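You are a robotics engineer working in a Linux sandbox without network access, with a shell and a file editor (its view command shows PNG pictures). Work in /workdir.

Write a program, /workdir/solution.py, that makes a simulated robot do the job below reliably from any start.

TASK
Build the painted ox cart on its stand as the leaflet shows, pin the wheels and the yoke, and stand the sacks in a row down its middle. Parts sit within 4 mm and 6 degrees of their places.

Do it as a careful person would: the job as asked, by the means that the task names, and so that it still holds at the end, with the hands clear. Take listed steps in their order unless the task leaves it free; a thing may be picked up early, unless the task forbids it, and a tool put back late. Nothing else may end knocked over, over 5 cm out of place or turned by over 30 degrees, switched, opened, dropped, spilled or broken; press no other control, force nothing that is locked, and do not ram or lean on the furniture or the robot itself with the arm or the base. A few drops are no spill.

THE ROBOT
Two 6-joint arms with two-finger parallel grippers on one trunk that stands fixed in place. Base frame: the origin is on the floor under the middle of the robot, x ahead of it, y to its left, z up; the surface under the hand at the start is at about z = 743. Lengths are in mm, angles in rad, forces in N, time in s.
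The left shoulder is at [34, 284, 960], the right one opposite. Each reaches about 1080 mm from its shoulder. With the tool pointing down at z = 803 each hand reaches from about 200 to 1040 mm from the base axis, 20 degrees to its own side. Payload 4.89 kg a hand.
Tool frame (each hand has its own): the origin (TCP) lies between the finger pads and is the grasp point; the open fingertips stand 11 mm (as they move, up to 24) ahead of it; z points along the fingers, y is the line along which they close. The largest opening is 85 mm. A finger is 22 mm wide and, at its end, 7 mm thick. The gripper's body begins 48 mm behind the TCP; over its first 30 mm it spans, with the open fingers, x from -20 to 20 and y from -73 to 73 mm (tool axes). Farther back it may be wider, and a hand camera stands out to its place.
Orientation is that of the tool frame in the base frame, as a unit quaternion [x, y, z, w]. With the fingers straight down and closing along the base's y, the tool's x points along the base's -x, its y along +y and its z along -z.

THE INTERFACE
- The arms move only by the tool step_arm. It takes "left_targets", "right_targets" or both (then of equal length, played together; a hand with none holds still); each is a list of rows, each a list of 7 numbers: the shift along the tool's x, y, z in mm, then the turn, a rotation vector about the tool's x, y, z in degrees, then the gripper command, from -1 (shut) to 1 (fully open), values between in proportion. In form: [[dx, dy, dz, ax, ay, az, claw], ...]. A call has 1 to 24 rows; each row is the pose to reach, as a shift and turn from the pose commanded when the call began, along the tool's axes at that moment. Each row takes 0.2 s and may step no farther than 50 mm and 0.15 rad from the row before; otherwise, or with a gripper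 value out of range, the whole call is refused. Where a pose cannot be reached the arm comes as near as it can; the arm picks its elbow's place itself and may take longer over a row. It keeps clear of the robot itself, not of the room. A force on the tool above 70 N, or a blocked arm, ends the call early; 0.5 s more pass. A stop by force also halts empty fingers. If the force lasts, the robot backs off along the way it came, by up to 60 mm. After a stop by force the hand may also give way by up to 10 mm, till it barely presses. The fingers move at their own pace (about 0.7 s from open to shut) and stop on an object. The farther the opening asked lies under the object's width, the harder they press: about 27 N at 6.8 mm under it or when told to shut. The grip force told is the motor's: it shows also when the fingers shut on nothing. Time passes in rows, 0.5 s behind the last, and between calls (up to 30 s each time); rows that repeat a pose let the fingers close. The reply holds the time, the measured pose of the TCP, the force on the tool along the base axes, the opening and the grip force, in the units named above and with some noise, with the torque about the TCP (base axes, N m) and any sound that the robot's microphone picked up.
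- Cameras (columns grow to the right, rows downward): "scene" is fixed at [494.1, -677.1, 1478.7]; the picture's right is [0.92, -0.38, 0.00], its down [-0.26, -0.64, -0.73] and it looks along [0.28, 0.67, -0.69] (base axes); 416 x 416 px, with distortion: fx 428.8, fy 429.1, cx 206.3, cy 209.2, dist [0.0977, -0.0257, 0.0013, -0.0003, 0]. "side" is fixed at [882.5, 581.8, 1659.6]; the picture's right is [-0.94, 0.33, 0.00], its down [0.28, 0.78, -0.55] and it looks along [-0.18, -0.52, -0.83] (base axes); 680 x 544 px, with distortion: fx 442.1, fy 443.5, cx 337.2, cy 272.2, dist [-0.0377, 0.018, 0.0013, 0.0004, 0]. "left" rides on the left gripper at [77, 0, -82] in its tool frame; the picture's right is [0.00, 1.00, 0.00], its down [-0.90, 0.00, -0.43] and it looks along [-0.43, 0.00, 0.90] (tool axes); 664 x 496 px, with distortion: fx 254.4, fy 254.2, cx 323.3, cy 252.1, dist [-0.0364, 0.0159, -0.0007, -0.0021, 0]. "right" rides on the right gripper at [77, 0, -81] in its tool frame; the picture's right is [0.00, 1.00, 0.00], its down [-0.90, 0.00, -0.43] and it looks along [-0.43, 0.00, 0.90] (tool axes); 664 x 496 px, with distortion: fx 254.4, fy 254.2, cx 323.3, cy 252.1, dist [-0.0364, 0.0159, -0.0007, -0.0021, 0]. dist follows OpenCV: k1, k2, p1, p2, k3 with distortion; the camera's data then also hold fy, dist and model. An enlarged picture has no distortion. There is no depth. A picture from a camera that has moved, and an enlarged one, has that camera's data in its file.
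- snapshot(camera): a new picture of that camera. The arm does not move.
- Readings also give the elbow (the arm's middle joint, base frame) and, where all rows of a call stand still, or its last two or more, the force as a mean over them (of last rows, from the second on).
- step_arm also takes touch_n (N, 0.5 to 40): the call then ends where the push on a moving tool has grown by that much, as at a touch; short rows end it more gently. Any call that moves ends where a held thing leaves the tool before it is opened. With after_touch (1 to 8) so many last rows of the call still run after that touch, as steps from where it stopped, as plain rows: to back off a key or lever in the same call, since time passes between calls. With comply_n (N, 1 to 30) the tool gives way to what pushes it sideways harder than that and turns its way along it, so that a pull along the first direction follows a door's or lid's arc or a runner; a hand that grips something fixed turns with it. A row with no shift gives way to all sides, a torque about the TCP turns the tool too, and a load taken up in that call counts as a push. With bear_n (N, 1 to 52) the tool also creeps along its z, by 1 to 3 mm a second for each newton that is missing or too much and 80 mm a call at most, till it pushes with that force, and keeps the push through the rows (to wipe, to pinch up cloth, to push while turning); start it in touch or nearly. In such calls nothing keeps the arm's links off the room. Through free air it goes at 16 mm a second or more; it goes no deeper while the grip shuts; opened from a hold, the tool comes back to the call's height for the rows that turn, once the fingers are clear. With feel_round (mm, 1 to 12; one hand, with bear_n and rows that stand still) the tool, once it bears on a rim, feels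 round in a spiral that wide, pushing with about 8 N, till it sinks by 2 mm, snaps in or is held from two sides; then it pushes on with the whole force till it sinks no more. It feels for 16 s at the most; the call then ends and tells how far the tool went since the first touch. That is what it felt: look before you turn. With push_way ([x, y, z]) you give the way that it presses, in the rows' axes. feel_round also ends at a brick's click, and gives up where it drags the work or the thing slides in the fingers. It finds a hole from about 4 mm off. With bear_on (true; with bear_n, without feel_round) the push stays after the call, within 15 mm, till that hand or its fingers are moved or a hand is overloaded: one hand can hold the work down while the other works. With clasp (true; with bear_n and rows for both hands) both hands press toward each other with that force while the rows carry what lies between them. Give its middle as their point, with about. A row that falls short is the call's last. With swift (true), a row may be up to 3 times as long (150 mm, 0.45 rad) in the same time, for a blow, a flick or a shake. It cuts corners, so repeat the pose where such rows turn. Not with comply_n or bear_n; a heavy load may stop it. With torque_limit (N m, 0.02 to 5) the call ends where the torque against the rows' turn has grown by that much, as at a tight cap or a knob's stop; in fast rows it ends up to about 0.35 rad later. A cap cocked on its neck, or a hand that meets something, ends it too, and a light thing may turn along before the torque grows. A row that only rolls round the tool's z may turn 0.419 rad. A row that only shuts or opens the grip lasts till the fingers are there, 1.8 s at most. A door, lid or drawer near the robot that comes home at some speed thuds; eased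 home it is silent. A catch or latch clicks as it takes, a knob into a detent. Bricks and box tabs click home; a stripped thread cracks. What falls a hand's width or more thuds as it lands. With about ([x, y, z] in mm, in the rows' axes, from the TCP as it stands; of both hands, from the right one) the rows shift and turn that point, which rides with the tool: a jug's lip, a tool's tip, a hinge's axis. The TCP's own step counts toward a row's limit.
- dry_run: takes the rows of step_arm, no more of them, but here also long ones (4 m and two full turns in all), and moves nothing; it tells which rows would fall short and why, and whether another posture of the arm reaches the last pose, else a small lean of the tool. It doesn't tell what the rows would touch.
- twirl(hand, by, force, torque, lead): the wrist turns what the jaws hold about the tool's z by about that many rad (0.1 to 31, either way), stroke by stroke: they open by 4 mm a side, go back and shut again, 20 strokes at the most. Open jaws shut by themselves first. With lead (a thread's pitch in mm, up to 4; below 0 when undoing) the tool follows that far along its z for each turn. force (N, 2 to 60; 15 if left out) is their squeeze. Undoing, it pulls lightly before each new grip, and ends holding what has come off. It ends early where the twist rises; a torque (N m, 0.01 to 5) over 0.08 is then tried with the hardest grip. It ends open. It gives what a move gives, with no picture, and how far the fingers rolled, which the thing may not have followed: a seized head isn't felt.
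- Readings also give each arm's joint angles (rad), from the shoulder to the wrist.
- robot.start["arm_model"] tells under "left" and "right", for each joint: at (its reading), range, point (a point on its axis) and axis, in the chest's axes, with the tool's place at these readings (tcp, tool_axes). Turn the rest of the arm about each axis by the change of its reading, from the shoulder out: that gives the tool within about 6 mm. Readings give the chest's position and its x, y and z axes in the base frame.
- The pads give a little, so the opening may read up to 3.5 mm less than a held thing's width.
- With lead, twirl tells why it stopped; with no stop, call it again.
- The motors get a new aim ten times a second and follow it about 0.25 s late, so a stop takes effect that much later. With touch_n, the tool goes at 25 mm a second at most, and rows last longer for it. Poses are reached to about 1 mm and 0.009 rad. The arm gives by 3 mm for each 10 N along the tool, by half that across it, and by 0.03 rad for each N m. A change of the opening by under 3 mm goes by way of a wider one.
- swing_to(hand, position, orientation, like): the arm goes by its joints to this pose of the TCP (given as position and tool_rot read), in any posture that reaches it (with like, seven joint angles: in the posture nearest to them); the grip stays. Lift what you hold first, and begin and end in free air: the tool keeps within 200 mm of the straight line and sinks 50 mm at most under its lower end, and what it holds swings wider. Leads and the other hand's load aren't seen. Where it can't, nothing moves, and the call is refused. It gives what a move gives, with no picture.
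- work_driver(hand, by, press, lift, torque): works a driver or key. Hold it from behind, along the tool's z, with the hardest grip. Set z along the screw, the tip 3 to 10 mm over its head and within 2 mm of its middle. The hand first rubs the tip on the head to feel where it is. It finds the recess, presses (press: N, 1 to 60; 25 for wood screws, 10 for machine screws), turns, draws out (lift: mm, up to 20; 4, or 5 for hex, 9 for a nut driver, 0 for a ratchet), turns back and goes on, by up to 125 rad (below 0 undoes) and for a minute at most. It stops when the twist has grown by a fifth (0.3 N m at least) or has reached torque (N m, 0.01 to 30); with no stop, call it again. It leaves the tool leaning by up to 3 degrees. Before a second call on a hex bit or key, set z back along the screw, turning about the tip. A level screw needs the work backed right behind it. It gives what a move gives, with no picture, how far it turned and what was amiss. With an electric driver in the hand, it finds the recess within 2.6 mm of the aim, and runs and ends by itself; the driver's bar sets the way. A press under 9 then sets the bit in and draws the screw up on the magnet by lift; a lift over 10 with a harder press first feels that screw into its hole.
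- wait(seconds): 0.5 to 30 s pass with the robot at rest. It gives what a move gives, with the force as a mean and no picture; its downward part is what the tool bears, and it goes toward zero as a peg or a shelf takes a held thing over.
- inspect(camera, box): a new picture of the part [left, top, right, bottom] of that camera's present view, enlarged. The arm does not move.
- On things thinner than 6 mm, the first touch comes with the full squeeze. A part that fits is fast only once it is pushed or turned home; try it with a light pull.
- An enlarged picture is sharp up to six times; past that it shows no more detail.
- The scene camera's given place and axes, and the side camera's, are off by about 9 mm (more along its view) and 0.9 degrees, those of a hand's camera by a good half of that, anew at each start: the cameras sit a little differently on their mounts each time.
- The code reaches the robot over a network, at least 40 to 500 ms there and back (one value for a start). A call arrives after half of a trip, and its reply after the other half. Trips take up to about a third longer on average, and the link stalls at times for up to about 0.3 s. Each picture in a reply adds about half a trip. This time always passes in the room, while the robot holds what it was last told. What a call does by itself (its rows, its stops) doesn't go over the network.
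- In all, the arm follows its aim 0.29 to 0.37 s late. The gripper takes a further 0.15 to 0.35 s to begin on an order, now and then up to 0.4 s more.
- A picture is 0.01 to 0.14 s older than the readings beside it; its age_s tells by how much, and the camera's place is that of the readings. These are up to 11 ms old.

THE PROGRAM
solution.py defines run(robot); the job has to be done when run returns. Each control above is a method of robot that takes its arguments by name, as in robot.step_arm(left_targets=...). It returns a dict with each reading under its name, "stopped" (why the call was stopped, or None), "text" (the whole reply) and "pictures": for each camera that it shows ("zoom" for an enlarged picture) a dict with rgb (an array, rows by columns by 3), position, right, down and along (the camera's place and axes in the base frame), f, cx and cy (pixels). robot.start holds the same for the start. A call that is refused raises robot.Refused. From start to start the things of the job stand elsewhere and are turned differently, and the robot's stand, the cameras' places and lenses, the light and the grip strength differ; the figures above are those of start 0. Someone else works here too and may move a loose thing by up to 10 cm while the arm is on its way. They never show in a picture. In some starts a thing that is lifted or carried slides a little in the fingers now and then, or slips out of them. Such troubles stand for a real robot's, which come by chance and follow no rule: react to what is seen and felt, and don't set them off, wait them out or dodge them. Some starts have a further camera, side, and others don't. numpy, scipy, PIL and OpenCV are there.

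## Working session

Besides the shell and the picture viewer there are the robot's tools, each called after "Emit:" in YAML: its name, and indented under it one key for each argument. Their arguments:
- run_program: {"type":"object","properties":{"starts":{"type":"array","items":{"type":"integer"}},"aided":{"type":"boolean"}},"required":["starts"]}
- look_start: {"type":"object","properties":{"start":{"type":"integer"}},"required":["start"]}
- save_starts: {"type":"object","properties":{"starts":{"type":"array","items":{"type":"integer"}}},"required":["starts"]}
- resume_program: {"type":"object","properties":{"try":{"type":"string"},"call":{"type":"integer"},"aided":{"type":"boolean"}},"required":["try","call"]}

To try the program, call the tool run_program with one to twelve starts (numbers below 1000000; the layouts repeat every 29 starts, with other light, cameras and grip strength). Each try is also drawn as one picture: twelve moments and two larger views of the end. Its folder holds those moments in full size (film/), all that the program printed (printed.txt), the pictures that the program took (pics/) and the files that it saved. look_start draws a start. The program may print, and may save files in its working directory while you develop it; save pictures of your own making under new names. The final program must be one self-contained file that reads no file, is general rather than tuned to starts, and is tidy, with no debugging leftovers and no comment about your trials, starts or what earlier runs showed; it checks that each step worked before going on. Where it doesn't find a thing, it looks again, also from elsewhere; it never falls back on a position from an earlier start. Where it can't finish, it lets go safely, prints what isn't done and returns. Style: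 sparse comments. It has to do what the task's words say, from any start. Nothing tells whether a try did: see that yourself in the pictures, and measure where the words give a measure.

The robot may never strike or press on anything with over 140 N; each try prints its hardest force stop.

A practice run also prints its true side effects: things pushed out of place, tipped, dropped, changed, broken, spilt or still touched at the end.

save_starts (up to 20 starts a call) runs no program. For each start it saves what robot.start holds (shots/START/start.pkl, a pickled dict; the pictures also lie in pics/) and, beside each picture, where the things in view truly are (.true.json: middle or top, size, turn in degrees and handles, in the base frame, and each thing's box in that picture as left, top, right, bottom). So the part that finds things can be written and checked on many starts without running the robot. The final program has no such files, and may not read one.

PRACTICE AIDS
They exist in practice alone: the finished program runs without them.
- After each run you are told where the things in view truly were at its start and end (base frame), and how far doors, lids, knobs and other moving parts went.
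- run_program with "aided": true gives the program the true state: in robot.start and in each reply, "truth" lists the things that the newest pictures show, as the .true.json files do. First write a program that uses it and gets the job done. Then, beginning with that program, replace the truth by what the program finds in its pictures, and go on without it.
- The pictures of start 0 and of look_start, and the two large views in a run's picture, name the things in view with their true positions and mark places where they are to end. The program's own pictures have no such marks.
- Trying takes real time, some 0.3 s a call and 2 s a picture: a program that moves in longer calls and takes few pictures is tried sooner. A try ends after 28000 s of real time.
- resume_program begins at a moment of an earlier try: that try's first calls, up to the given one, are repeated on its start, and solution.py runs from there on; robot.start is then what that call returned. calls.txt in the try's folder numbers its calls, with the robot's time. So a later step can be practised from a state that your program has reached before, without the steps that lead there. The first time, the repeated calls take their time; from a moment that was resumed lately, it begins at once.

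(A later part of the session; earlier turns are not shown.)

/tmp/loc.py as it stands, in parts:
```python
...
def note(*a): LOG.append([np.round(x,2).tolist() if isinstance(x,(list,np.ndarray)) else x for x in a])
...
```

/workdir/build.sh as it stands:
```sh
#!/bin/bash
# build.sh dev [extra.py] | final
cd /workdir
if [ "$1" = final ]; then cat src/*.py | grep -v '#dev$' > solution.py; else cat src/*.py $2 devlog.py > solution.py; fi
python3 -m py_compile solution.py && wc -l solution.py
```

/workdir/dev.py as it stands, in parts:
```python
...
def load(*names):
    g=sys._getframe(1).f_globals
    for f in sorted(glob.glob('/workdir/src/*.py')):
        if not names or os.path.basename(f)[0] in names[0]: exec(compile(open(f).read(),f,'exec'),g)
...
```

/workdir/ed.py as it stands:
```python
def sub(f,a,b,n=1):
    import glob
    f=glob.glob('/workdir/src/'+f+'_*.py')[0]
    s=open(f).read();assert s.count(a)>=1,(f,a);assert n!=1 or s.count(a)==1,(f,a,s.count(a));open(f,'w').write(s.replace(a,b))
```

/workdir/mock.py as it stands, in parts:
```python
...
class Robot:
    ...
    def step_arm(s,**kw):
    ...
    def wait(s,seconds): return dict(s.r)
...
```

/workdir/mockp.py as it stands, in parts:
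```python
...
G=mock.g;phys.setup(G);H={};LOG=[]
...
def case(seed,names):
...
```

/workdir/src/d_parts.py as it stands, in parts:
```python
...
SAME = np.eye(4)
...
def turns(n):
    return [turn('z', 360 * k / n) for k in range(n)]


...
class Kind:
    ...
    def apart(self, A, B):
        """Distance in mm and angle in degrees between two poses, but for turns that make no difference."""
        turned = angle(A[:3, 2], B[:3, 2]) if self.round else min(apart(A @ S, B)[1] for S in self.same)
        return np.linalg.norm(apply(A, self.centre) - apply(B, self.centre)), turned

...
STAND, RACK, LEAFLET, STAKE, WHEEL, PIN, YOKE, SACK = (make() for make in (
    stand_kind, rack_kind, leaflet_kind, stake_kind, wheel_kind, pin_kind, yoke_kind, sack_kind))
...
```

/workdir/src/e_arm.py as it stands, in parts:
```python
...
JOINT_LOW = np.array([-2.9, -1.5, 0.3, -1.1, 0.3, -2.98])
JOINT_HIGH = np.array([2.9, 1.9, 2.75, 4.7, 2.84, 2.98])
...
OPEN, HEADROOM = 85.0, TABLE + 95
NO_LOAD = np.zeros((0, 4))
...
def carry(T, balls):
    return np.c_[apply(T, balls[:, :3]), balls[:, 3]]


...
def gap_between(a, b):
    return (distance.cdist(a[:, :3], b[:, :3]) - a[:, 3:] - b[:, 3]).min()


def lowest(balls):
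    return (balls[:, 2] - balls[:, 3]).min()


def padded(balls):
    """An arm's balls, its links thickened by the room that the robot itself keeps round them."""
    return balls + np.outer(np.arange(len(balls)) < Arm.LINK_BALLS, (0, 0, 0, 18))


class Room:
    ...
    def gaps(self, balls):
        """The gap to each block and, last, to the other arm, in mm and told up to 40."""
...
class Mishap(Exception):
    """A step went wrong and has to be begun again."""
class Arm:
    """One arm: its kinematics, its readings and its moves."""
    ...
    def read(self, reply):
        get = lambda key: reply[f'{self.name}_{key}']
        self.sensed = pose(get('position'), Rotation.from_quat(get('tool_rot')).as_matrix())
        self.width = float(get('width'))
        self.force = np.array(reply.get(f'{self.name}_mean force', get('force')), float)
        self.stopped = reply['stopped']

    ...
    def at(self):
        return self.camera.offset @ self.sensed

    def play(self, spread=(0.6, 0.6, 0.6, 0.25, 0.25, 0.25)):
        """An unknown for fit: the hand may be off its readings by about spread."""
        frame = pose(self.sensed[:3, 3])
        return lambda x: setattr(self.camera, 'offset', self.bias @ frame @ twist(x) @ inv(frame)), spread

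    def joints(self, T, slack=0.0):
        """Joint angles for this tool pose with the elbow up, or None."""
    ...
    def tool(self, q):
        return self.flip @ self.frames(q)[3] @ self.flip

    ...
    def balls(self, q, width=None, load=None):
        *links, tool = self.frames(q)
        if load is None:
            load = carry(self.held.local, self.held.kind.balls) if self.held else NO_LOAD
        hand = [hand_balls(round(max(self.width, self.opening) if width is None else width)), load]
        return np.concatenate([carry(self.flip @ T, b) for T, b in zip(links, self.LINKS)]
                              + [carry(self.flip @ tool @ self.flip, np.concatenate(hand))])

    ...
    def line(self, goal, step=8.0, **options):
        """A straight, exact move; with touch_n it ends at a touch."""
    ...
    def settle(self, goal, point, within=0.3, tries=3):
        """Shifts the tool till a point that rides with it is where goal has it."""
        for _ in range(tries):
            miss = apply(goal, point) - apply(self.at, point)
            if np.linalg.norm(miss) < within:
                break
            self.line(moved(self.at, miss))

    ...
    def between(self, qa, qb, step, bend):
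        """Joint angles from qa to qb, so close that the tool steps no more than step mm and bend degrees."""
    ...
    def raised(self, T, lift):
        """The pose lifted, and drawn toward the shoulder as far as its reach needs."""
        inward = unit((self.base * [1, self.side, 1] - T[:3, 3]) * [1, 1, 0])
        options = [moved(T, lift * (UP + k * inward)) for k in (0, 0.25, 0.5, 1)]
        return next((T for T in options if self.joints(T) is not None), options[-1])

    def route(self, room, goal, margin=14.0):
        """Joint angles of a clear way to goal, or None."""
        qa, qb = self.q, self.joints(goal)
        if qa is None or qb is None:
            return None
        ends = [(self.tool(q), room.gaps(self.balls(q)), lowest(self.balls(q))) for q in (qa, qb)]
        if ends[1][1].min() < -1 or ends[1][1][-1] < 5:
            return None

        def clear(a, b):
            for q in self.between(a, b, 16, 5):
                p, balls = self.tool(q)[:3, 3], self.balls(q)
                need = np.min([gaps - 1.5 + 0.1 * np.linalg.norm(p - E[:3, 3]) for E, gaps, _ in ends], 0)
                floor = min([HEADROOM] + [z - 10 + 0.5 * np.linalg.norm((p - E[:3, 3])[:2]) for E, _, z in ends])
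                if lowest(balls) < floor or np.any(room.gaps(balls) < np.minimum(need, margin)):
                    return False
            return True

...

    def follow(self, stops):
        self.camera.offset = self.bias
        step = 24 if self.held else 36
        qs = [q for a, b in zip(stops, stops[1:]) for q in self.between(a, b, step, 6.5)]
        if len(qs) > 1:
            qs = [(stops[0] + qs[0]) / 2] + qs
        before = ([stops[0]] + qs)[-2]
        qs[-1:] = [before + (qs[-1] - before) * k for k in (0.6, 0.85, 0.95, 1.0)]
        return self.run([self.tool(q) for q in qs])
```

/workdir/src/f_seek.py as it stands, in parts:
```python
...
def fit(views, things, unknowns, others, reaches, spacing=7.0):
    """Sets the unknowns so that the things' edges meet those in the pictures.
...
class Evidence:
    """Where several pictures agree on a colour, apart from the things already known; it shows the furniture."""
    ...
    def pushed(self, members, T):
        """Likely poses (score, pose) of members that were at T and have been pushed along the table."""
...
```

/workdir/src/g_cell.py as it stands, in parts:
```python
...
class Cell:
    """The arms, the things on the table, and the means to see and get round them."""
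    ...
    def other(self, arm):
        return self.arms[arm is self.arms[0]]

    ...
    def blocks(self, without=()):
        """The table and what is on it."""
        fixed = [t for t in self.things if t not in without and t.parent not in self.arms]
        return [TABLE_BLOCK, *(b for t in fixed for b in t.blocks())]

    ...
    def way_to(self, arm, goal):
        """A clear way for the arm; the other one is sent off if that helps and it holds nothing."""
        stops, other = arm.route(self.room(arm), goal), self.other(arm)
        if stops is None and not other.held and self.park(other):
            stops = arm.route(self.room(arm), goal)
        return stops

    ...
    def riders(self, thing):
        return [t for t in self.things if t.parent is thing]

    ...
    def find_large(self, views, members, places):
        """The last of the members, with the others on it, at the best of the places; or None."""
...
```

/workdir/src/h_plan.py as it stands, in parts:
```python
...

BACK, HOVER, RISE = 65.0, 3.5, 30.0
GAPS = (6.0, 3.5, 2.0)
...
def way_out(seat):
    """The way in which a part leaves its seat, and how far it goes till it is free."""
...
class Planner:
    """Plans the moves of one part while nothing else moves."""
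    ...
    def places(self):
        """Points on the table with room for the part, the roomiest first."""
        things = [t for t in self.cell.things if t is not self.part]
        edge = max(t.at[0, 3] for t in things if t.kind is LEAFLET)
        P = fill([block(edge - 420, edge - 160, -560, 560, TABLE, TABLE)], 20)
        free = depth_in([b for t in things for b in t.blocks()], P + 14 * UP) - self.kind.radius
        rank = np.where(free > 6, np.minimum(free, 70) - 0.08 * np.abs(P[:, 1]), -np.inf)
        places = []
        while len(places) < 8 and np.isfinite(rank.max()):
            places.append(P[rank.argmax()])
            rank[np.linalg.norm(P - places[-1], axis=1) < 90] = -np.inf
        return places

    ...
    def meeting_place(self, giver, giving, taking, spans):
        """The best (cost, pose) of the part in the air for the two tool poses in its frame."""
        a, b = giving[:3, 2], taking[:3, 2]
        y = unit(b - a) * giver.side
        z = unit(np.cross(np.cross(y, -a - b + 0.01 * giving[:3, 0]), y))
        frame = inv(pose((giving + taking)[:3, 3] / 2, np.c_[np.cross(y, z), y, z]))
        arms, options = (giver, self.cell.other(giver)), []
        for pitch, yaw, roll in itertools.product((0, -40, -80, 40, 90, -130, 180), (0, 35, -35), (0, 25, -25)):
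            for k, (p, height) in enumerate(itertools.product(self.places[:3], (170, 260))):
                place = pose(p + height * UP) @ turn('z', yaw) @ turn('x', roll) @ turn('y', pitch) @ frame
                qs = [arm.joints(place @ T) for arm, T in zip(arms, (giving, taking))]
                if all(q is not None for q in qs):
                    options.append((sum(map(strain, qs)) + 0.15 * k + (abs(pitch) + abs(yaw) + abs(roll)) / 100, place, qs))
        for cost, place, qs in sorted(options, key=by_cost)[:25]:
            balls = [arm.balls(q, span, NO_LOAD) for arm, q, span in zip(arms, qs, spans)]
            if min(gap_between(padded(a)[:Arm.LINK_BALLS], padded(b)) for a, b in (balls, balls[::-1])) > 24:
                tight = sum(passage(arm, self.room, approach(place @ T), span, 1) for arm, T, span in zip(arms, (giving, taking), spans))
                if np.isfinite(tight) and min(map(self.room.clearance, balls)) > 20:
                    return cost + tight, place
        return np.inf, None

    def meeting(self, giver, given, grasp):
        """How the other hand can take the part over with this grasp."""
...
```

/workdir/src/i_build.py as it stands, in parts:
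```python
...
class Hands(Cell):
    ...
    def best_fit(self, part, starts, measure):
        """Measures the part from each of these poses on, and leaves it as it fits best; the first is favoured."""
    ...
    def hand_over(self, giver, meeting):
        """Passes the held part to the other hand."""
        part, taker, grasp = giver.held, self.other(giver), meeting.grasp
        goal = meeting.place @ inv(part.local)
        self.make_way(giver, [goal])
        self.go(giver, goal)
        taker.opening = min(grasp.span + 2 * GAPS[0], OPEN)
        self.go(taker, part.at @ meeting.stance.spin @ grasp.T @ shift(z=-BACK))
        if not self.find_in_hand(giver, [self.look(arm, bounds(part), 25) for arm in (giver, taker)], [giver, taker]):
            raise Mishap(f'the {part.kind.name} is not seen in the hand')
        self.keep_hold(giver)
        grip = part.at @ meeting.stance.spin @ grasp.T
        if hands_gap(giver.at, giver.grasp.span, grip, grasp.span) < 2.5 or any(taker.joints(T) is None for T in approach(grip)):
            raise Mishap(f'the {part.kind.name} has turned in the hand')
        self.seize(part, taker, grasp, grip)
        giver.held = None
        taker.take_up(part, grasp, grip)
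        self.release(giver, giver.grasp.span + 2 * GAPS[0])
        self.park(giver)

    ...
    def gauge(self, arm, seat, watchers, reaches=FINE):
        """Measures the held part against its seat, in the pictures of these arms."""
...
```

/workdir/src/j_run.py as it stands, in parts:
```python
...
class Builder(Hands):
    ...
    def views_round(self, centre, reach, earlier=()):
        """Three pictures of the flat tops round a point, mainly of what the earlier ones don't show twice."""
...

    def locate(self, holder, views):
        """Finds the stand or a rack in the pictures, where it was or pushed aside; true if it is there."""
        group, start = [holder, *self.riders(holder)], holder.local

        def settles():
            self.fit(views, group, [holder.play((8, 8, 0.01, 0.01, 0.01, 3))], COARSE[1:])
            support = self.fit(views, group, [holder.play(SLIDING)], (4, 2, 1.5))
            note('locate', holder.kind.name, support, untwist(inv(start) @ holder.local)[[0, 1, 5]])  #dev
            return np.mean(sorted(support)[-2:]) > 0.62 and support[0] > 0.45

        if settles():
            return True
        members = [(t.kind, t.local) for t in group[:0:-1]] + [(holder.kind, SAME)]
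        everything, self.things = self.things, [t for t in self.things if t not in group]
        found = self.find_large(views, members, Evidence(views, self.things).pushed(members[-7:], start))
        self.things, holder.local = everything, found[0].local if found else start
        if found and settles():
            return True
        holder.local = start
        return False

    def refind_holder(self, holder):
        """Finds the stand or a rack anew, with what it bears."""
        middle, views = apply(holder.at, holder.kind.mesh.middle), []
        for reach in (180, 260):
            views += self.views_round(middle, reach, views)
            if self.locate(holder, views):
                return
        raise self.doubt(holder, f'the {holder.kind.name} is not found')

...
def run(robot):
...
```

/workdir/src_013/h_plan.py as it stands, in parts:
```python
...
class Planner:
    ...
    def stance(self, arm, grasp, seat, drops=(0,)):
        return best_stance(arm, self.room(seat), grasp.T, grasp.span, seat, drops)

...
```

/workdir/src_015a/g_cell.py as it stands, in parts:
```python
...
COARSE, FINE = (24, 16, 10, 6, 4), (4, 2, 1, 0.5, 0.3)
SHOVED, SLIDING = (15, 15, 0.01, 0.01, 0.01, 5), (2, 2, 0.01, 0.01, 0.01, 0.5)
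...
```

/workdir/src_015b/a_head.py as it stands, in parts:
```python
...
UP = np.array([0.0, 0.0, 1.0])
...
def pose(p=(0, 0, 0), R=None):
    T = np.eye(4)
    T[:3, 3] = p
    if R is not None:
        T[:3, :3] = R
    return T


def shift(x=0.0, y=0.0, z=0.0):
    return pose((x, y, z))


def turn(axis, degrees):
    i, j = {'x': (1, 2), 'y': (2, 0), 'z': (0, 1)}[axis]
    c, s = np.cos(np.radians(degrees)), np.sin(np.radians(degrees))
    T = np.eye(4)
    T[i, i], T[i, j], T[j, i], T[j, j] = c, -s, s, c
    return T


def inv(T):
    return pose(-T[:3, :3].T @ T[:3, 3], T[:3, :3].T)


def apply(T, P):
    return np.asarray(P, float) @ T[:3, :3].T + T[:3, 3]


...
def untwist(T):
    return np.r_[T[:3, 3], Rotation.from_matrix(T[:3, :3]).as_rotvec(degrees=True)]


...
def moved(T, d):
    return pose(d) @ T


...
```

View /tmp/a.png

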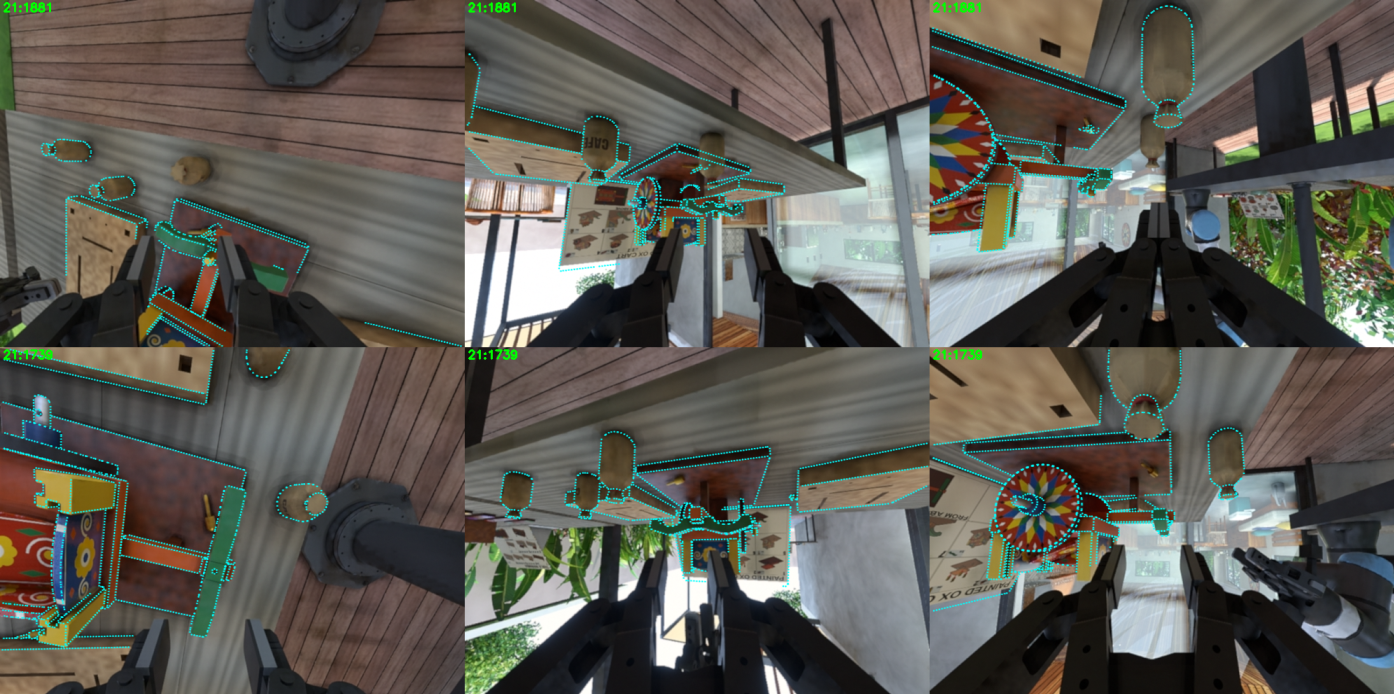

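```bash
cd /workdir && cat > /tmp/e3.py <<'EOF'
from ed import sub
s=open('src/j_run.py').read()
a=s.index('    def locate');b=s.index('    def refind_holder')
s=s[:a]+'''    def locate(self, holder, views):
        """Finds the stand or a rack in the pictures, where it was or pushed aside; true if it is there."""
        group, start = [holder, *self.riders(holder)], holder.local

        def measure():
            self.fit(views, group, [holder.play((8, 8, 0.01, 0.01, 0.01, 3))], COARSE[1:])
            support = self.fit(views, group, [holder.play(SLIDING)], (4, 2, 1.5))
            note('locate', holder.kind.name, support, untwist(inv(start) @ holder.local)[[0, 1, 5]])  #dev
            return (support[0] + max(support)) / 2

        support = measure()
        if support < 0.8:
            members = [(t.kind, t.local) for t in group[:0:-1]] + [(holder.kind, SAME)]
            everything, self.things = self.things, [t for t in self.things if t not in group]
            found = self.find_large(views, members, Evidence(views, self.things).pushed(members[-7:], start))
            self.things = everything
            if found:
                support = self.best_fit(holder, [holder.local, found[0].local], measure)
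        if support < 0.64:
            holder.local = start
        return support >= 0.64

'''+s[b:]
s=s.replace("for reach in (180, 260):\n            views += self.views_round(middle","for reach in (180, 260, 180):\n            views += self.views_round(middle")
open('src/j_run.py','w').write(s)
EOF
./py /tmp/e3.py; ./py /tmp/loc.py 0 6 | sed 's/array//g;s/search_//' | cut -c1-200
cat > wheels.py <<'EOF'
# ---- dev harness: on some starts only the wheels are done; 'drop': each is let fall on its hub first; 'probe': insertion trials
_W={'done':[],'on':None}
_KEYS=MODES
def _won(self): return next((m for k,m in _KEYS.items() if abs(self.robot.start['left_position'][0]-k)<.3),None)
_fill=Builder.fill
def _f(self,seat):
    if not _won(self): return _fill(self,seat)
    if seat.kind is WHEEL and seat not in _W['done']:
        self.doubts=[t for t in self.doubts if t.kind is not PIN]
        if not _fill(self,seat): note('FAILED SEAT',seat.kind.name)
    return True
Builder.fill=_f
_mount=Builder.mount
def _m(self,arm,seat):
    if _won(self)=='drop' and seat not in _W['done']:
        _W['done'].append(seat)
        for p,yaw,spin in itertools.product(Planner(self,arm.held).places,turns(8),turns(24)):
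            T=pose(p+110*UP)@yaw@turn('y',104)@spin@inv(arm.held.local)
            if T[2,2]<-.25 and abs(T[2,1])<.2 and arm.joints(T) is not None:
                stops=self.way_to(arm,T)
                if stops:
                    arm.follow(stops);self.robot.step_arm(**{arm.name+'_targets':[[0,0,0,0,0,0,.5]]*2+[[0,0,-d,0,0,0,.5] for d in(30,60,90)]});arm.read(self.robot.wait(seconds=1));note('DROP',arm.held.centre)
                    raise Mishap('dropped on purpose')
        note('no drop pose')
    return _mount(self,arm,seat)
Builder.mount=_m
_insert=Builder.insert
def _i(self,arm,seat,aim,drop,watchers):
    if _won(self)=='probe' and seat not in _W['done']:
        _W['done'].append(seat);part=arm.held;out,travel=way_out(seat);left=lambda:(arm.at-aim(0))[:3,3]@out
        arm.line(aim(travel+HOVER),5,touch_n=5)
        for r,a,name in itertools.product((1.2,2.0),(20,110,200,290),'ABCDE'):
            self.gauge(arm,seat,watchers)
            hover=aim(travel+HOVER,shift(*(r*turn('z',a)[:2,0])));arm.line(hover,3);arm.settle(hover,apply(part.local,part.kind.feet.mean(0)));start=arm.at
            rows=[moved(start,-out*d) for d in np.arange(1,13.)]
            if name=='E':
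                arm.run(rows,comply_n=30,touch_n=2)
                if left()>travel-6:
                    here=arm.at;way=[float(k) for k in here[:3,:3].T@-out]
                    arm.run([moved(here,seat.at[:3,:3]@turn('z',40*k)[:3,0]*min(.25*k,2.2)) for k in range(20)],bear_n=3,push_way=way)
            else: arm.run(rows,**dict(A=dict(comply_n=30,touch_n=4),B=dict(comply_n=1,touch_n=5),C=dict(comply_n=2,touch_n=7),D=dict(comply_n=30,touch_n=8))[name])
            note('PROBE',name,r,a,'in',travel-left(),untwist(inv(aim(left())@part.local)@part.at)[[0,1,3,4]],arm.force)
            arm.line(moved(arm.at,out*(travel+HOVER-left())),5)
    return _insert(self,arm,seat,aim,drop,watchers)
Builder.insert=_i
EOF
./py -c "
import pickle
for s in (0,5,1,2,3,13,14): print(s,pickle.load(open(f'shots/{s}/start.pkl','rb'))['left_position'])" 2>&1 | tail; cat py
```

```text
014_start2/1067.pkl stand 15 3 62 True [0.6 0. ] 6s [('locate', ([0.2 , 0.38])), [0.48, 0.89, 0.89, 0.89, 0.89], ('locate', ([0.17, 0.44])), ('locate', ([0.82, 0.94])), [0.32, 0.88]]
014_start2/0630.pkl rack 0 3 78 False [64.4 11.7] 1s [('locate', ([0.18, 0.18])), [0.31, 0.32, 0.32, 0.64, 0.66], ('locate', ([0.17, 0.17])), ('locate', ([0.61, 0.61])), [0.17, 0.61]]
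014_start20/1765.pkl stand 13 3 47 True [0.3 0. ] 5s [('locate', ([0.23, 0.37])), [0.37, 0.37, 0.39, 0.73, 0.73], ('locate', ([0.24, 0.42])), ('locate', ([0.84, 0.92])), [0.37, 0.88]]
014_start20/1765.pkl rack 0 3 63 True [9.2 0.6] 1s [('locate', ([0.2, 0.2])), [0.3, 0.32, 0.35, 0.35, 0.97], ('locate', ([0.21, 0.21])), ('locate', ([0.94, 0.94])), [0.21, 0.94]]
014_start21/0644.pkl stand 7 3 52 True [1.2 0.3] 3s [('locate', ([0.26, 0.32])), [0.8, 0.8, 0.8, 0.8, 0.8], ('locate', ([0.29, 0.36])), ('locate', ([0.78, 0.82])), [0.35, 0.8]]
014_start21/0644.pkl rack 2 3 73 True [1.2 0.1] 1s [('locate', ([0.31, 0.21])), [0.48, 0.91, 0.91, 0.91, 0.91], ('locate', ([0.28, 0.2 ])), ('locate', ([0.85, 0.77])), [0.28, 0.85]]
0 [625.8, 174.5, 1026.7]
5 [540.5, 148.8, 1064.5]
1 [559.3, 213.8, 1039.5]
2 [522.9, 201.8, 1110.9]
3 [600.0, 145.4, 1107.3]
13 [578.9, 217.1, 1073.2]
14 [557.1, 61.7, 1085.3]
#!/bin/bash
PYTHONPATH=$PYTHONPATH:/workdir OMP_NUM_THREADS=1 OPENBLAS_NUM_THREADS=1 exec python3 "$@"
```

```bash
cd /workdir && sed -i "s/^_KEYS=MODES/_KEYS={625.8:'drop',540.5:'drop',559.3:'probe'}/" wheels.py && ./build.sh dev wheels.py && cat mockp.py | head -70 && (timeout 500 ./py mockp.py 1 1 2>&1 | tail -5)
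```

```text
2693 solution.py
"""mockp.py seed n [kinds]: one seat at a time, the part slips somewhere on the carry and lands by phys.py"""
from mock import *
import mock,phys,io,contextlib
G=mock.g;phys.setup(G);H={};LOG=[]
def note(*a):
    if a[0]=='==': LOG.append(f"take:{a[2][0]}{'D' if a[4] else 'd' if not isinstance(a[-1],np.ndarray) else 'RESCUE'+(str(a[-1].round()) if a[-1].any() else '')}")
    if a[0]=='onward': LOG.append('hand' if a[5] is not None else 'letgo' if a[4] is None else 'put')
    if a[0]=='drag': LOG.append(f'DRAG{np.linalg.norm(a[1]):.0f}')
    if VERB: print('   ',*[np.round(x,1) if isinstance(x,(float,np.ndarray)) else x for x in a])
G['note']=note
def land(B,kind,T,v=(0,0,0)):
    T=phys.drop(kind,T,B.blocks(),v,H['rng'].normal(size=3)*.5,zeta=H['rng'].uniform(.25,.6));p=Thing(kind,kind.squared(T))
    LOG.append(f'[{p.centre.round()} z{T[:3,2].round(1)}]'.replace('. ',' ').replace('  ',' '));H.setdefault('lie',p.at);return p if p.centre[2]>740 else None
def look_for(self,kind,centre):
    if 'fell' not in H: self.in_vain+=5;return None
    self.views_round(centre,180);p=land(self,kind,*H.pop('fell'))
    if p: self.views_of(bounds(p),2,35)
    return p
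def look_closely(self,guess):
    self.views_of(bounds(guess),2,35);return land(self,guess.kind,moved(guess.at,.5*UP)) if H.get('dropped') else guess
Builder.look_for=look_for;Builder.look_closely=look_closely;Builder.examine=mock._ex
_follow=Arm.follow
def fo(self,stops):
    if not(self.held and H['due']): return _follow(self,stops)
    H['due']=False;H['dropped']=True
    qs=[stops[0]]+[q for a,b in zip(stops,stops[1:]) for q in self.between(a,b,24,6.5)];k=int(H['rng'].uniform(0,1)*(len(qs)-1))+1
    poses=[self.tool(q) for q in qs[:k+1]];self.run(poses[1:]);H['fell']=(self.held.at,(poses[-1]-poses[-2])[:3,3]*5);self.robot.w[self.name]=0;self.run([self.at])
    raise Mishap('dropped')
Arm.follow=fo
def case(seed,names):
    rng=np.random.default_rng(seed);N=mock.N=int(rng.integers(29));R=Robot(N);B=Builder(R);B.things=truth_things(G,N);B.stand=B.things[0];B.unseen=[]
    lf=[t for t in B.things if t.kind is LEAFLET][0];lf.local=shift(*LF[N][:2],743)@turn('z',LF[N][2]) if N in LF else shift(1010,0,743)
    for _ in range(2): B.things.append(Thing(SACK,pose(Planner(B,Thing(SACK)).places[-1])))
    for name,kind,places in leaflet_steps(): B.steps+=[(name,s) for s in sorted((Thing(kind,T,B.stand) for T in places),key=lambda s:-s.centre[0])]
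    B.seats=[s for _,s in B.steps];ks=[k for k,s in enumerate(B.seats) if not names or s.kind.name in names];k=ks[rng.integers(len(ks))]
    for s in B.seats[:k]:
        p=min(B.loose(s.kind),key=lambda p:np.linalg.norm(p.centre-s.centre));p.local,p.parent=s.local,B.stand
    H.clear();H.update(rng=rng,due=True);LOG.clear();R.w.update(left=0,right=0)
    for a in B.arms: B.park(a)
    t0=time.time();R.t=0;out=io.StringIO()
    with contextlib.redirect_stdout(sys.stdout if VERB else out): ok=B.fill(B.seats[k])
    errs=[l[14:-1] for l in out.getvalue().splitlines() if 'dropped' not in l]
    return ok,f"{seed} L{N} {B.steps[k][0]} {'ok' if ok else 'FAIL'} {R.t:.0f}s cpu{time.time()-t0:.0f} "+' '.join(LOG[1:14])+(' !'+str(dict(collections.Counter(errs))) if errs else ''),B
if __name__=='__main__':
    for seed in range(int(sys.argv[1]),int(sys.argv[1])+int(sys.argv[2])):
        print(case(seed,sys.argv[3:])[1],flush=True)
1 L13 wheel ok 196s cpu9 [[ 784 -159 771.] z[ 0.1 -0.4 -0.9]] take:ld hand put
```

```bash
cd /workdir && ((for s in 210 218 253; do timeout 250 ./py mockp.py $s 1; done > /tmp/m0.txt 2>&1) & (for s in 268 296 302; do timeout 250 ./py mockp.py $s 1; done > /tmp/m1.txt 2>&1); wait); cat /tmp/m0.txt /tmp/m1.txt | cut -c1-600
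```

```text
210 L7 yoke FAIL 138s cpu37 [[723 108 766.] z[-0.3 -0.9 0 ]] take:ld hand hand hand hand letgo letgo letgo letgo letgo letgo !{'no clear way for the left arm': 4, 'there is no place to set the yoke down': 6}
218 L16 sack ok 226s cpu40 [[ 820 -209 795.] z[-0.1 1  0 ]] take:rd hand hand hand hand letgo [[963 31 764.] z[-0.7 0.7 0.1]] take:lRESCUE put [[590 300 772.] z[-0 -0 1.]] take:lD !{'no clear way for the left arm': 4}
253 L16 gate FAIL 183s cpu66 [[ 922 -185 768.] z[ 0.8 0.3 -0.5]] take:ld hand hand hand hand hand letgo [[ 600 -440 704.] z[-0.8 0 -0.6]] !{'no clear way for the left arm': 4}
268 L19 sack ok 215s cpu48 [[835 258 795.] z[ 0.8 -0.6 -0 ]] take:ld hand hand hand hand letgo [[1097 -430 763.] z[ 0.9 0.4 -0 ]] take:rd hand put !{'no clear way for the right arm': 4}
296 L2 wheel pin ok 214s cpu60 [[732 23 763.] z[ 0.7 -0.7 0 ]] take:rd put put put put letgo [[ 626 -401 749.] z[ 1 -0 0.]] take:lD !{'no clear way for the right arm': 4}
302 L23 yoke FAIL 155s cpu68 [[725 88 766.] z[ 0.8 0.5 -0 ]] DRAG30 [[746 67 766.] z[ 0.8 0.6 -0 ]] take:lRESCUE[18. 24.  0.] hand hand hand hand letgo letgo letgo letgo letgo !{'no clear way for the left arm': 4, 'there is no place to set the yoke down': 6}
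```

```bash
cd /workdir && cat > /tmp/nw.py <<'EOF'
import mockp; from mockp import *
class Stop(BaseException): pass
_go=Cell.go
def go(self,arm,goal):
    try: _go(self,arm,goal)
    except Mishap as m:
        if 'no clear' not in str(m): raise
        room=self.room(arm);names=['table']+[f'{t.kind.name}{k}' for t in self.things if t.parent not in self.arms for k,_ in enumerate(t.blocks())]+['arm']
        def show(tag,T):
            q=arm.joints(T,.05)
            if q is None: return print(tag,'no ik')
            b=arm.balls(q);G=room.gaps(b);o=np.argsort(G)[:3];nl=len(carry(SAME,arm.held.kind.balls));G2=room.gaps(b[:-nl])
            print(tag,T[:3,3].round(),'z',T[:3,2].round(2),'low',lowest(b).round(),[(names[i],G[i].round(1),G2[i].round(1)) for i in o],q.round(2))
        print(sys.argv[1],arm.name,arm.held.kind.name);show('goal',goal)
        for l in (0,10,20,40,65,90,150): show(l,arm.raised(arm.at,l))
        raise Stop
Cell.go=go
try: case(int(sys.argv[1]),[])
except Stop: pass
EOF
((for s in 210 218 253; do timeout 250 ./py /tmp/nw.py $s; done > /tmp/m0.txt 2>&1) & (for s in 268 296 302; do timeout 250 ./py /tmp/nw.py $s; done > /tmp/m1.txt 2>&1); wait); cat /tmp/m0.txt /tmp/m1.txt | sed 's/np.float64//g; s/[()]//g' | cut -c1-200
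```

```text
Traceback most recent call last:
  File "/tmp/nw.py", line 5, in go
    try: _goself,arm,goal
         ~~~^^^^^^^^^^^^^^^
  File "/workdir/src/g_cell.py", line 60, in go
    raise Mishapf'no clear way for the {arm.name} arm'
mock.Mishap: no clear way for the left arm

During handling of the above exception, another exception occurred:

Traceback most recent call last:
  File "/tmp/nw.py", line 18, in <module>
    try: caseintsys.argv[1],[]
         ~~~~^^^^^^^^^^^^^^^^^^^^^
  File "/workdir/mockp.py", line 41, in case
    with contextlib.redirect_stdoutsys.stdout if VERB else out: ok=B.fillB.seats[k]
                                                                     ~~~~~~^^^^^^^^^^^^
  File "/workdir/src/j_run.py", line 263, in fill
    self.carry_onholder, seat if holder else self.fetchseat
    ~~~~~~~~~~~~~^^^^^^^^^^^^^^
  File "/workdir/src/j_run.py", line 206, in carry_on
    self.hand_overarm, step.meeting
    ~~~~~~~~~~~~~~^^^^^^^^^^^^^^^^^^^
  File "/workdir/src/i_build.py", line 199, in hand_over
    self.gotaker, part.at @ meeting.stance.spin @ grasp.T @ shiftz=-BACK
    ~~~~~~~^^^^^^^^^^^^^^^^^^^^^^^^^^^^^^^^^^^^^^^^^^^^^^^^^^^^^^^^^^^^^^^^^
  File "/tmp/nw.py", line 14, in go
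    printsys.argv[1],arm.name,arm.held.kind.name;show'goal',goal
                               ^^^^^^^^^^^^^
AttributeError: 'NoneType' object has no attribute 'kind'
Traceback most recent call last:
  File "/tmp/nw.py", line 5, in go
    try: _goself,arm,goal
         ~~~^^^^^^^^^^^^^^^
  File "/workdir/src/g_cell.py", line 60, in go
    raise Mishapf'no clear way for the {arm.name} arm'
mock.Mishap: no clear way for the left arm

During handling of the above exception, another exception occurred:

Traceback most recent call last:
  File "/tmp/nw.py", line 18, in <module>
    try: caseintsys.argv[1],[]
         ~~~~^^^^^^^^^^^^^^^^^^^^^
  File "/workdir/mockp.py", line 41, in case
    with contextlib.redirect_stdoutsys.stdout if VERB else out: ok=B.fillB.seats[k]
                                                                     ~~~~~~^^^^^^^^^^^^
  File "/workdir/src/j_run.py", line 263, in fill
    self.carry_onholder, seat if holder else self.fetchseat
    ~~~~~~~~~~~~~^^^^^^^^^^^^^^
  File "/workdir/src/j_run.py", line 206, in carry_on
    self.hand_overarm, step.meeting
    ~~~~~~~~~~~~~~^^^^^^^^^^^^^^^^^^^
  File "/workdir/src/i_build.py", line 199, in hand_over
    self.gotaker, part.at @ meeting.stance.spin @ grasp.T @ shiftz=-BACK
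    ~~~~~~~^^^^^^^^^^^^^^^^^^^^^^^^^^^^^^^^^^^^^^^^^^^^^^^^^^^^^^^^^^^^^^^^^
  File "/tmp/nw.py", line 14, in go
    printsys.argv[1],arm.name,arm.held.kind.name;show'goal',goal
                               ^^^^^^^^^^^^^
AttributeError: 'NoneType' object has no attribute 'kind'
Traceback most recent call last:
  File "/tmp/nw.py", line 5, in go
    try: _goself,arm,goal
         ~~~^^^^^^^^^^^^^^^
  File "/workdir/src/g_cell.py", line 60, in go
    raise Mishapf'no clear way for the {arm.name} arm'
mock.Mishap: no clear way for the right arm

During handling of the above exception, another exception occurred:

Traceback most recent call last:
  File "/tmp/nw.py", line 18, in <module>
    try: caseintsys.argv[1],[]
         ~~~~^^^^^^^^^^^^^^^^^^^^^
  File "/workdir/mockp.py", line 41, in case
    with contextlib.redirect_stdoutsys.stdout if VERB else out: ok=B.fillB.seats[k]
                                                                     ~~~~~~^^^^^^^^^^^^
  File "/workdir/src/j_run.py", line 263, in fill
    self.carry_onholder, seat if holder else self.fetchseat
    ~~~~~~~~~~~~~^^^^^^^^^^^^^^
  File "/workdir/src/j_run.py", line 206, in carry_on
    self.hand_overarm, step.meeting
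    ~~~~~~~~~~~~~~^^^^^^^^^^^^^^^^^^^
  File "/workdir/src/i_build.py", line 199, in hand_over
    self.gotaker, part.at @ meeting.stance.spin @ grasp.T @ shiftz=-BACK
    ~~~~~~~^^^^^^^^^^^^^^^^^^^^^^^^^^^^^^^^^^^^^^^^^^^^^^^^^^^^^^^^^^^^^^^^^
  File "/tmp/nw.py", line 14, in go
    printsys.argv[1],arm.name,arm.held.kind.name;show'goal',goal
                               ^^^^^^^^^^^^^
AttributeError: 'NoneType' object has no attribute 'kind'
```

```bash
cd /workdir && sed -i 's/nl=len(carry(SAME,arm.held.kind.balls))/nl=len(arm.held.kind.balls) if arm.held else 1/; s/arm.held.kind.name)/arm.held and arm.held.kind.name)/; s/print(/print(file=sys.stderr,*[/; ' /tmp/nw.py && ./py - <<'EOF'
s=open('/tmp/nw.py').read().replace('print(file=sys.stderr,*[','P(').replace('class Stop','P=lambda *a:print(*a,file=sys.stderr)\nclass Stop')
s=s.replace("        raise Stop","        o=self.other(arm);a,b=padded(arm.balls(arm.joints(goal))),padded(o.balls(o.q));D=distance.cdist(a[:,:3],b[:,:3])-a[:,3:]-b[:,3];P('pair',np.unravel_index(D.argmin(),D.shape),D.min(),len(a),len(b),Arm.LINK_BALLS)\n        raise Stop")
open('/tmp/nw.py','w').write(s)
EOF
((for s in 210 218 253; do timeout 250 ./py /tmp/nw.py $s; done > /tmp/m0.txt 2>&1) & (for s in 268 296 302; do timeout 250 ./py /tmp/nw.py $s; done > /tmp/m1.txt 2>&1); wait); cat /tmp/m0.txt /tmp/m1.txt | sed 's/np.float64//g; s/np.int64//g; s/[()]//g' | grep -v '^\(10\|20\|65\|150\) ' | cut -c1-200
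```

```text
210 left yoke
goal [ 566. -380.  927.] z [-0.   -0.71 -0.71] low 861.0 ['table', 40.0, 40.0, 'stand0', 40.0, 40.0, 'stand1', 40.0, 40.0] [0.72 0.98 1.   2.56 1.01 0.9 ]
0 [675. 121. 819.] z [ 0.4  -0.14 -0.91] low 789.0 ['wheel0', 12.3, 40.0, 'stand1', 25.4, 28.8, 'stand5', 27.3, 27.3] [ 0.24  0.6   1.9   2.93  1.53 -0.09]
40 [675. 121. 859.] z [ 0.4  -0.14 -0.91] low 829.0 ['stand0', -8.8, 40.0, 'stake1', -4.1, 40.0, 'wheel0', 10.3, 40.0] [ 0.24  0.53  1.88  2.84  1.53 -0.09]
90 [675. 121. 909.] z [ 0.4  -0.14 -0.91] low 879.0 ['stake0', -15.3, 40.0, 'gate0', -9.2, 40.0, 'side0', -3.4, 40.0] [ 0.24  0.44  1.85  2.72  1.53 -0.09]
pair 233, 50 81.22186553964413 295 237 29
218 left None
goal [562. 241. 967.] z [ 0.35 -0.5  -0.79] low 894.0 ['arm', 4.9, 4.9, 'table', 40.0, 40.0, 'stand1', 40.0, 40.0] [-0.18  0.02  2.27  2.59  0.98 -2.62]
0 [ 520.  500. 1060.] z [ 0.17 -0.   -0.98] low 894.0 ['table', 40.0, 40.0, 'stand0', 40.0, 40.0, 'stand1', 40.0, 40.0] [-0.51 -0.18  1.99  1.97  1.49 -0.5 ]
40 [ 520.  500. 1100.] z [ 0.17 -0.   -0.98] low 894.0 ['table', 40.0, 40.0, 'stand0', 40.0, 40.0, 'stand1', 40.0, 40.0] [-0.51 -0.2   1.9   1.86  1.49 -0.5 ]
90 [ 520.  500. 1150.] z [ 0.17 -0.   -0.98] low 894.0 ['table', 40.0, 40.0, 'stand0', 40.0, 40.0, 'stand1', 40.0, 40.0] [-0.51 -0.21  1.78  1.73  1.49 -0.5 ]
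pair 98, 47 16.933816243527303 237 257 29
253 left None
goal [ 590. -369.  935.] z [-0.   -0.65 -0.76] low 894.0 ['arm', 2.4, 2.4, 'table', 40.0, 40.0, 'stand1', 40.0, 40.0] [0.71 0.99 0.91 2.4  1.06 2.42]
0 [ 520.  500. 1060.] z [ 0.17 -0.   -0.98] low 894.0 ['table', 40.0, 40.0, 'stand0', 40.0, 40.0, 'stand1', 40.0, 40.0] [-0.51 -0.18  1.99  1.97  1.49 -0.5 ]
40 [ 520.  500. 1100.] z [ 0.17 -0.   -0.98] low 894.0 ['table', 40.0, 40.0, 'stand0', 40.0, 40.0, 'stand1', 40.0, 40.0] [-0.51 -0.2   1.9   1.86  1.49 -0.5 ]
90 [ 520.  500. 1150.] z [ 0.17 -0.   -0.98] low 894.0 ['table', 40.0, 40.0, 'stand0', 40.0, 40.0, 'stand1', 40.0, 40.0] [-0.51 -0.21  1.78  1.73  1.49 -0.5 ]
pair 53, 320 14.44253246394722 237 321 29
268 right None
goal [ 590. -270.  967.] z [ 0.    0.61 -0.79] low 894.0 ['arm', 4.9, 4.9, 'table', 40.0, 40.0, 'stand1', 40.0, 40.0] [-0.25  0.18  1.92  1.92  0.94 -0.31]
0 [ 520. -500. 1060.] z [ 0.17  0.   -0.98] low 894.0 ['table', 40.0, 40.0, 'stand0', 40.0, 40.0, 'stand1', 40.0, 40.0] [-0.51 -0.18  1.99  1.97  1.49 -0.5 ]
40 [ 520. -500. 1100.] z [ 0.17  0.   -0.98] low 894.0 ['table', 40.0, 40.0, 'stand0', 40.0, 40.0, 'stand1', 40.0, 40.0] [-0.51 -0.2   1.91  1.86  1.49 -0.5 ]
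90 [ 520. -500. 1150.] z [ 0.17  0.   -0.98] low 894.0 ['table', 40.0, 40.0, 'stand0', 40.0, 40.0, 'stand1', 40.0, 40.0] [-0.51 -0.21  1.78  1.73  1.49 -0.5 ]
pair 98, 47 16.933816243527133 237 257 29
296 right pin
goal [ 591. -300.  808.] z [-0.58  0.58 -0.57] low 783.0 ['rack0', 34.4, 34.4, 'table', 40.0, 40.0, 'stand1', 40.0, 40.0] [-0.23  0.75  1.5   1.37  1.12  0.34]
0 [723.  31. 815.] z [ 0.6  -0.56 -0.57] low 790.0 ['stand0', 0.6, 0.6, 'stand1', 5.0, 5.0, 'stake0', 8.8, 8.8] [ 0.68  1.04  1.2   2.43  2.52 -1.81]
40 [723.  31. 855.] z [ 0.6  -0.56 -0.57] low 830.0 ['stand0', -10.0, -10.0, 'stand1', 0.4, 0.4, 'stake0', 3.7, 3.7] [ 0.68  0.98  1.2   2.37  2.52 -1.81]
90 [723.  31. 905.] z [ 0.6  -0.56 -0.57] low 880.0 ['gate0', -2.1, -2.1, 'stake0', -1.8, -1.8, 'gate1', 13.4, 13.4] [ 0.68  0.91  1.19  2.29  2.52 -1.81]
pair 0, 1 415.6165169196357 243 237 29
302 left yoke
goal [ 585. -439.  913.] z [ 0.43 -0.61 -0.67] low 881.0 ['arm', 36.6, 36.6, 'table', 40.0, 40.0, 'stand1', 40.0, 40.0] [ 0.87  1.13  0.82  2.78  1.51 -1.39]
0 [756.  92. 818.] z [ 0.23 -0.35 -0.91] low 789.0 ['stake0', 11.1, 11.1, 'stand0', 14.7, 14.7, 'wheel0', 17.7, 23.7] [ 0.17  0.74  1.57  2.62  1.26 -0.77]
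40 [756.  92. 858.] z [ 0.23 -0.35 -0.91] low 829.0 ['stand0', -8.8, 4.9, 'stake1', -3.4, 15.4, 'stand1', 5.0, 36.3] [ 0.17  0.68  1.55  2.54  1.26 -0.77]
90 [756.  92. 908.] z [ 0.23 -0.35 -0.91] low 879.0 ['gate0', -9.5, 25.5, 'stake0', -9.1, 9.1, 'side0', 4.9, 25.9] [ 0.17  0.61  1.52  2.44  1.26 -0.77]
pair 48, 54 48.56424873446696 295 237 29
```

```bash
cd /workdir && cat > /tmp/e4.py <<'EOF'
from ed import sub
s=open('src/e_arm.py').read()
a=s.index('        def clear(a, b):');b=s.index('    def follow')
s=s[:a]+'''        def clear(stops, margin=14.0, headroom=HEADROOM):
            if any(q is None for q in stops):
                return False
            for q in (q for a, b in zip(stops, stops[1:]) for q in self.between(a, b, 16, 5)):
                p, balls = self.tool(q)[:3, 3], self.balls(q)
                need = np.min([gaps - 1.5 + 0.1 * np.linalg.norm(p - E[:3, 3]) for E, gaps, _ in ends], 0)
                floor = min([headroom] + [z - 10 + 0.5 * np.linalg.norm((p - E[:3, 3])[:2]) for E, _, z in ends])
                if lowest(balls) < floor or np.any(room.gaps(balls) < np.minimum(need, margin)):
                    return False
            return True

        def exits(q, T, gaps, low):
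            """Ways from one end of the route into the open: straight up or, from under something, aside first."""
            ways = [[q]] + [[q, self.joints(self.raised(T, lift), 0.05)] for lift in (40, 90, 150, 230)]
            ways = list(itertools.takewhile(clear, ways))
            for margin, far, slope, yaw in itertools.product((14, 5), (40, 80, 140), (0.6, 0), turns(8)):
                if len(ways) > 3:
                    break
                aside = moved(T, far * (yaw[:3, 0] + slope * UP))
                way = [q, self.joints(aside, 0.05), self.joints(self.raised(aside, 130), 0.05)]
                ways += [way] * clear(way, margin, low - 3)
            return ways

        if clear([qa, qb]):
            return [qa, qb]
        pairs = itertools.product(*(enumerate(exits(q, *end)) for q, end in zip((qa, qb), ends)))
        pairs = [(a, b[::-1]) for _, a, b in sorted(((i + j, a, b) for (i, a), (j, b) in pairs), key=by_cost)]
        chance = np.random.default_rng(0)
        middles = np.clip((qa + qb) / 2 + chance.normal((-0.1, -0.25, 0, 0, 0, 0), 0.25, (150, 6)), JOINT_LOW, JOINT_HIGH)
        middles = sorted(middles, key=lambda q: sum(apart(self.tool(q), T)[0] for T, *_ in ends))
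        detours = [(pairs[chance.integers(len(pairs))], [middle]) for middle in middles]
        for (a, b), via in [(pair, []) for pair in pairs] + detours:
            if clear([a[-1], *via, b[0]]):
                return a + via + b
        return None

'''+s[b:]
s=s.replace("def route(self, room, goal, margin=14.0):","def route(self, room, goal):")
open('src/e_arm.py','w').write(s)
sub('h', "np.minimum(free, 70) - 0.08 * np.abs(P[:, 1]), -np.inf)", "np.minimum(free, 70) - 0.08 * np.abs(P[:, 1]) - 0.4 * np.maximum(650 - P[:, 0], 0), -np.inf)")
sub('i', '''        self.go(taker, part.at @ meeting.stance.spin @ grasp.T @ shift(z=-BACK))
''', '''        before = part.at @ meeting.stance.spin @ grasp.T @ shift(z=-BACK)
        self.go(taker, before @ shift(z=-STAGE))
        taker.line(before, touch_n=5)
''')
sub('h', "BACK, HOVER, RISE = 65.0, 3.5, 30.0", "BACK, STAGE, HOVER, RISE = 65.0, 30.0, 3.5, 30.0")
sub('h', '''            if min(gap_between(padded(a)[:Arm.LINK_BALLS], padded(b)) for a, b in (balls, balls[::-1])) > 24:
''', '''            q = arms[1].joints(place @ taking @ shift(z=-BACK - STAGE))
            if q is None or gap_between(padded(arms[1].balls(q, spans[1] + 12)), padded(giver.balls(qs[0], spans[0], NO_LOAD))) < 22:
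                continue
            if min(gap_between(padded(a)[:Arm.LINK_BALLS], padded(b)) for a, b in (balls, balls[::-1])) > 24:
''')
EOF
./py /tmp/e4.py; ((for s in 210 218 253 216; do timeout 280 ./py mockp.py $s 1; done > /tmp/m0.txt 2>&1) & (for s in 268 296 302 286; do timeout 250 ./py mockp.py $s 1; done > /tmp/m1.txt 2>&1); wait); cat /tmp/m0.txt /tmp/m1.txt | cut -c1-600
```

```text
210 L7 yoke ok 196s cpu35 [[723 108 766.] z[-0.3 -0.9 0 ]] take:ld hand put
218 L16 sack ok 158s cpu8 [[798 256 795.] z[-0.4 0.9 -0 ]] take:ld put [[610 220 772.] z[-0 0 1.]] take:rD
253 L16 gate ok 213s cpu72 [[ 922 -185 768.] z[ 0.8 0.3 -0.5]] take:ld hand hand put
268 L19 sack ok 135s cpu14 [[859 259 795.] z[ 0.9 -0.5 -0 ]] take:ld hand put
296 L2 wheel pin ok 194s cpu29 [[732 22 763.] z[ 0.7 -0.7 0 ]] take:ld put [[641 511 749.] z[-0.7 -0.7 0 ]] take:lD
302 L23 yoke ok 214s cpu15 [[725 88 766.] z[ 0.8 0.5 -0 ]] DRAG30 [[746 67 766.] z[ 0.8 0.6 -0 ]] take:lRESCUE[18. 24.  0.] hand put
286 L8 side FAIL 858s cpu72 [[951 -88 758.] z[-0.7 -0.7 0.1]] DRAG30 [[963 -65 758.] z[-0.6 -0.7 0.2]] DRAG30 [[963 -95 758.] z[-0.6 -0.7 0.2]] DRAG30 [[956 -65 757.] z[-0.7 -0.7 0.1]] DRAG30 [[956 -95 756.] z[-0.7 -0.7 0.1]] DRAG30 [[963 -67 758.] z[-0.6 -0.7 0.2]] DRAG30 [[963 -97 758.] z[-0.6 -0.7 0.2]]
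```

```bash
cd /workdir && ./py - <<'EOF'
from ed import sub
sub('e', "                ways += [way] * clear(way, margin, low - 3)\n", "                if clear(way, margin, low - 3):\n                    ways.append(way)\n")
EOF
./build.sh dev wheels.py && cp -r src src_016; (nohup nice ./py mockp.py 400 70 > /tmp/mk400.txt 2>&1 &)
```

```text
2707 solution.py
```

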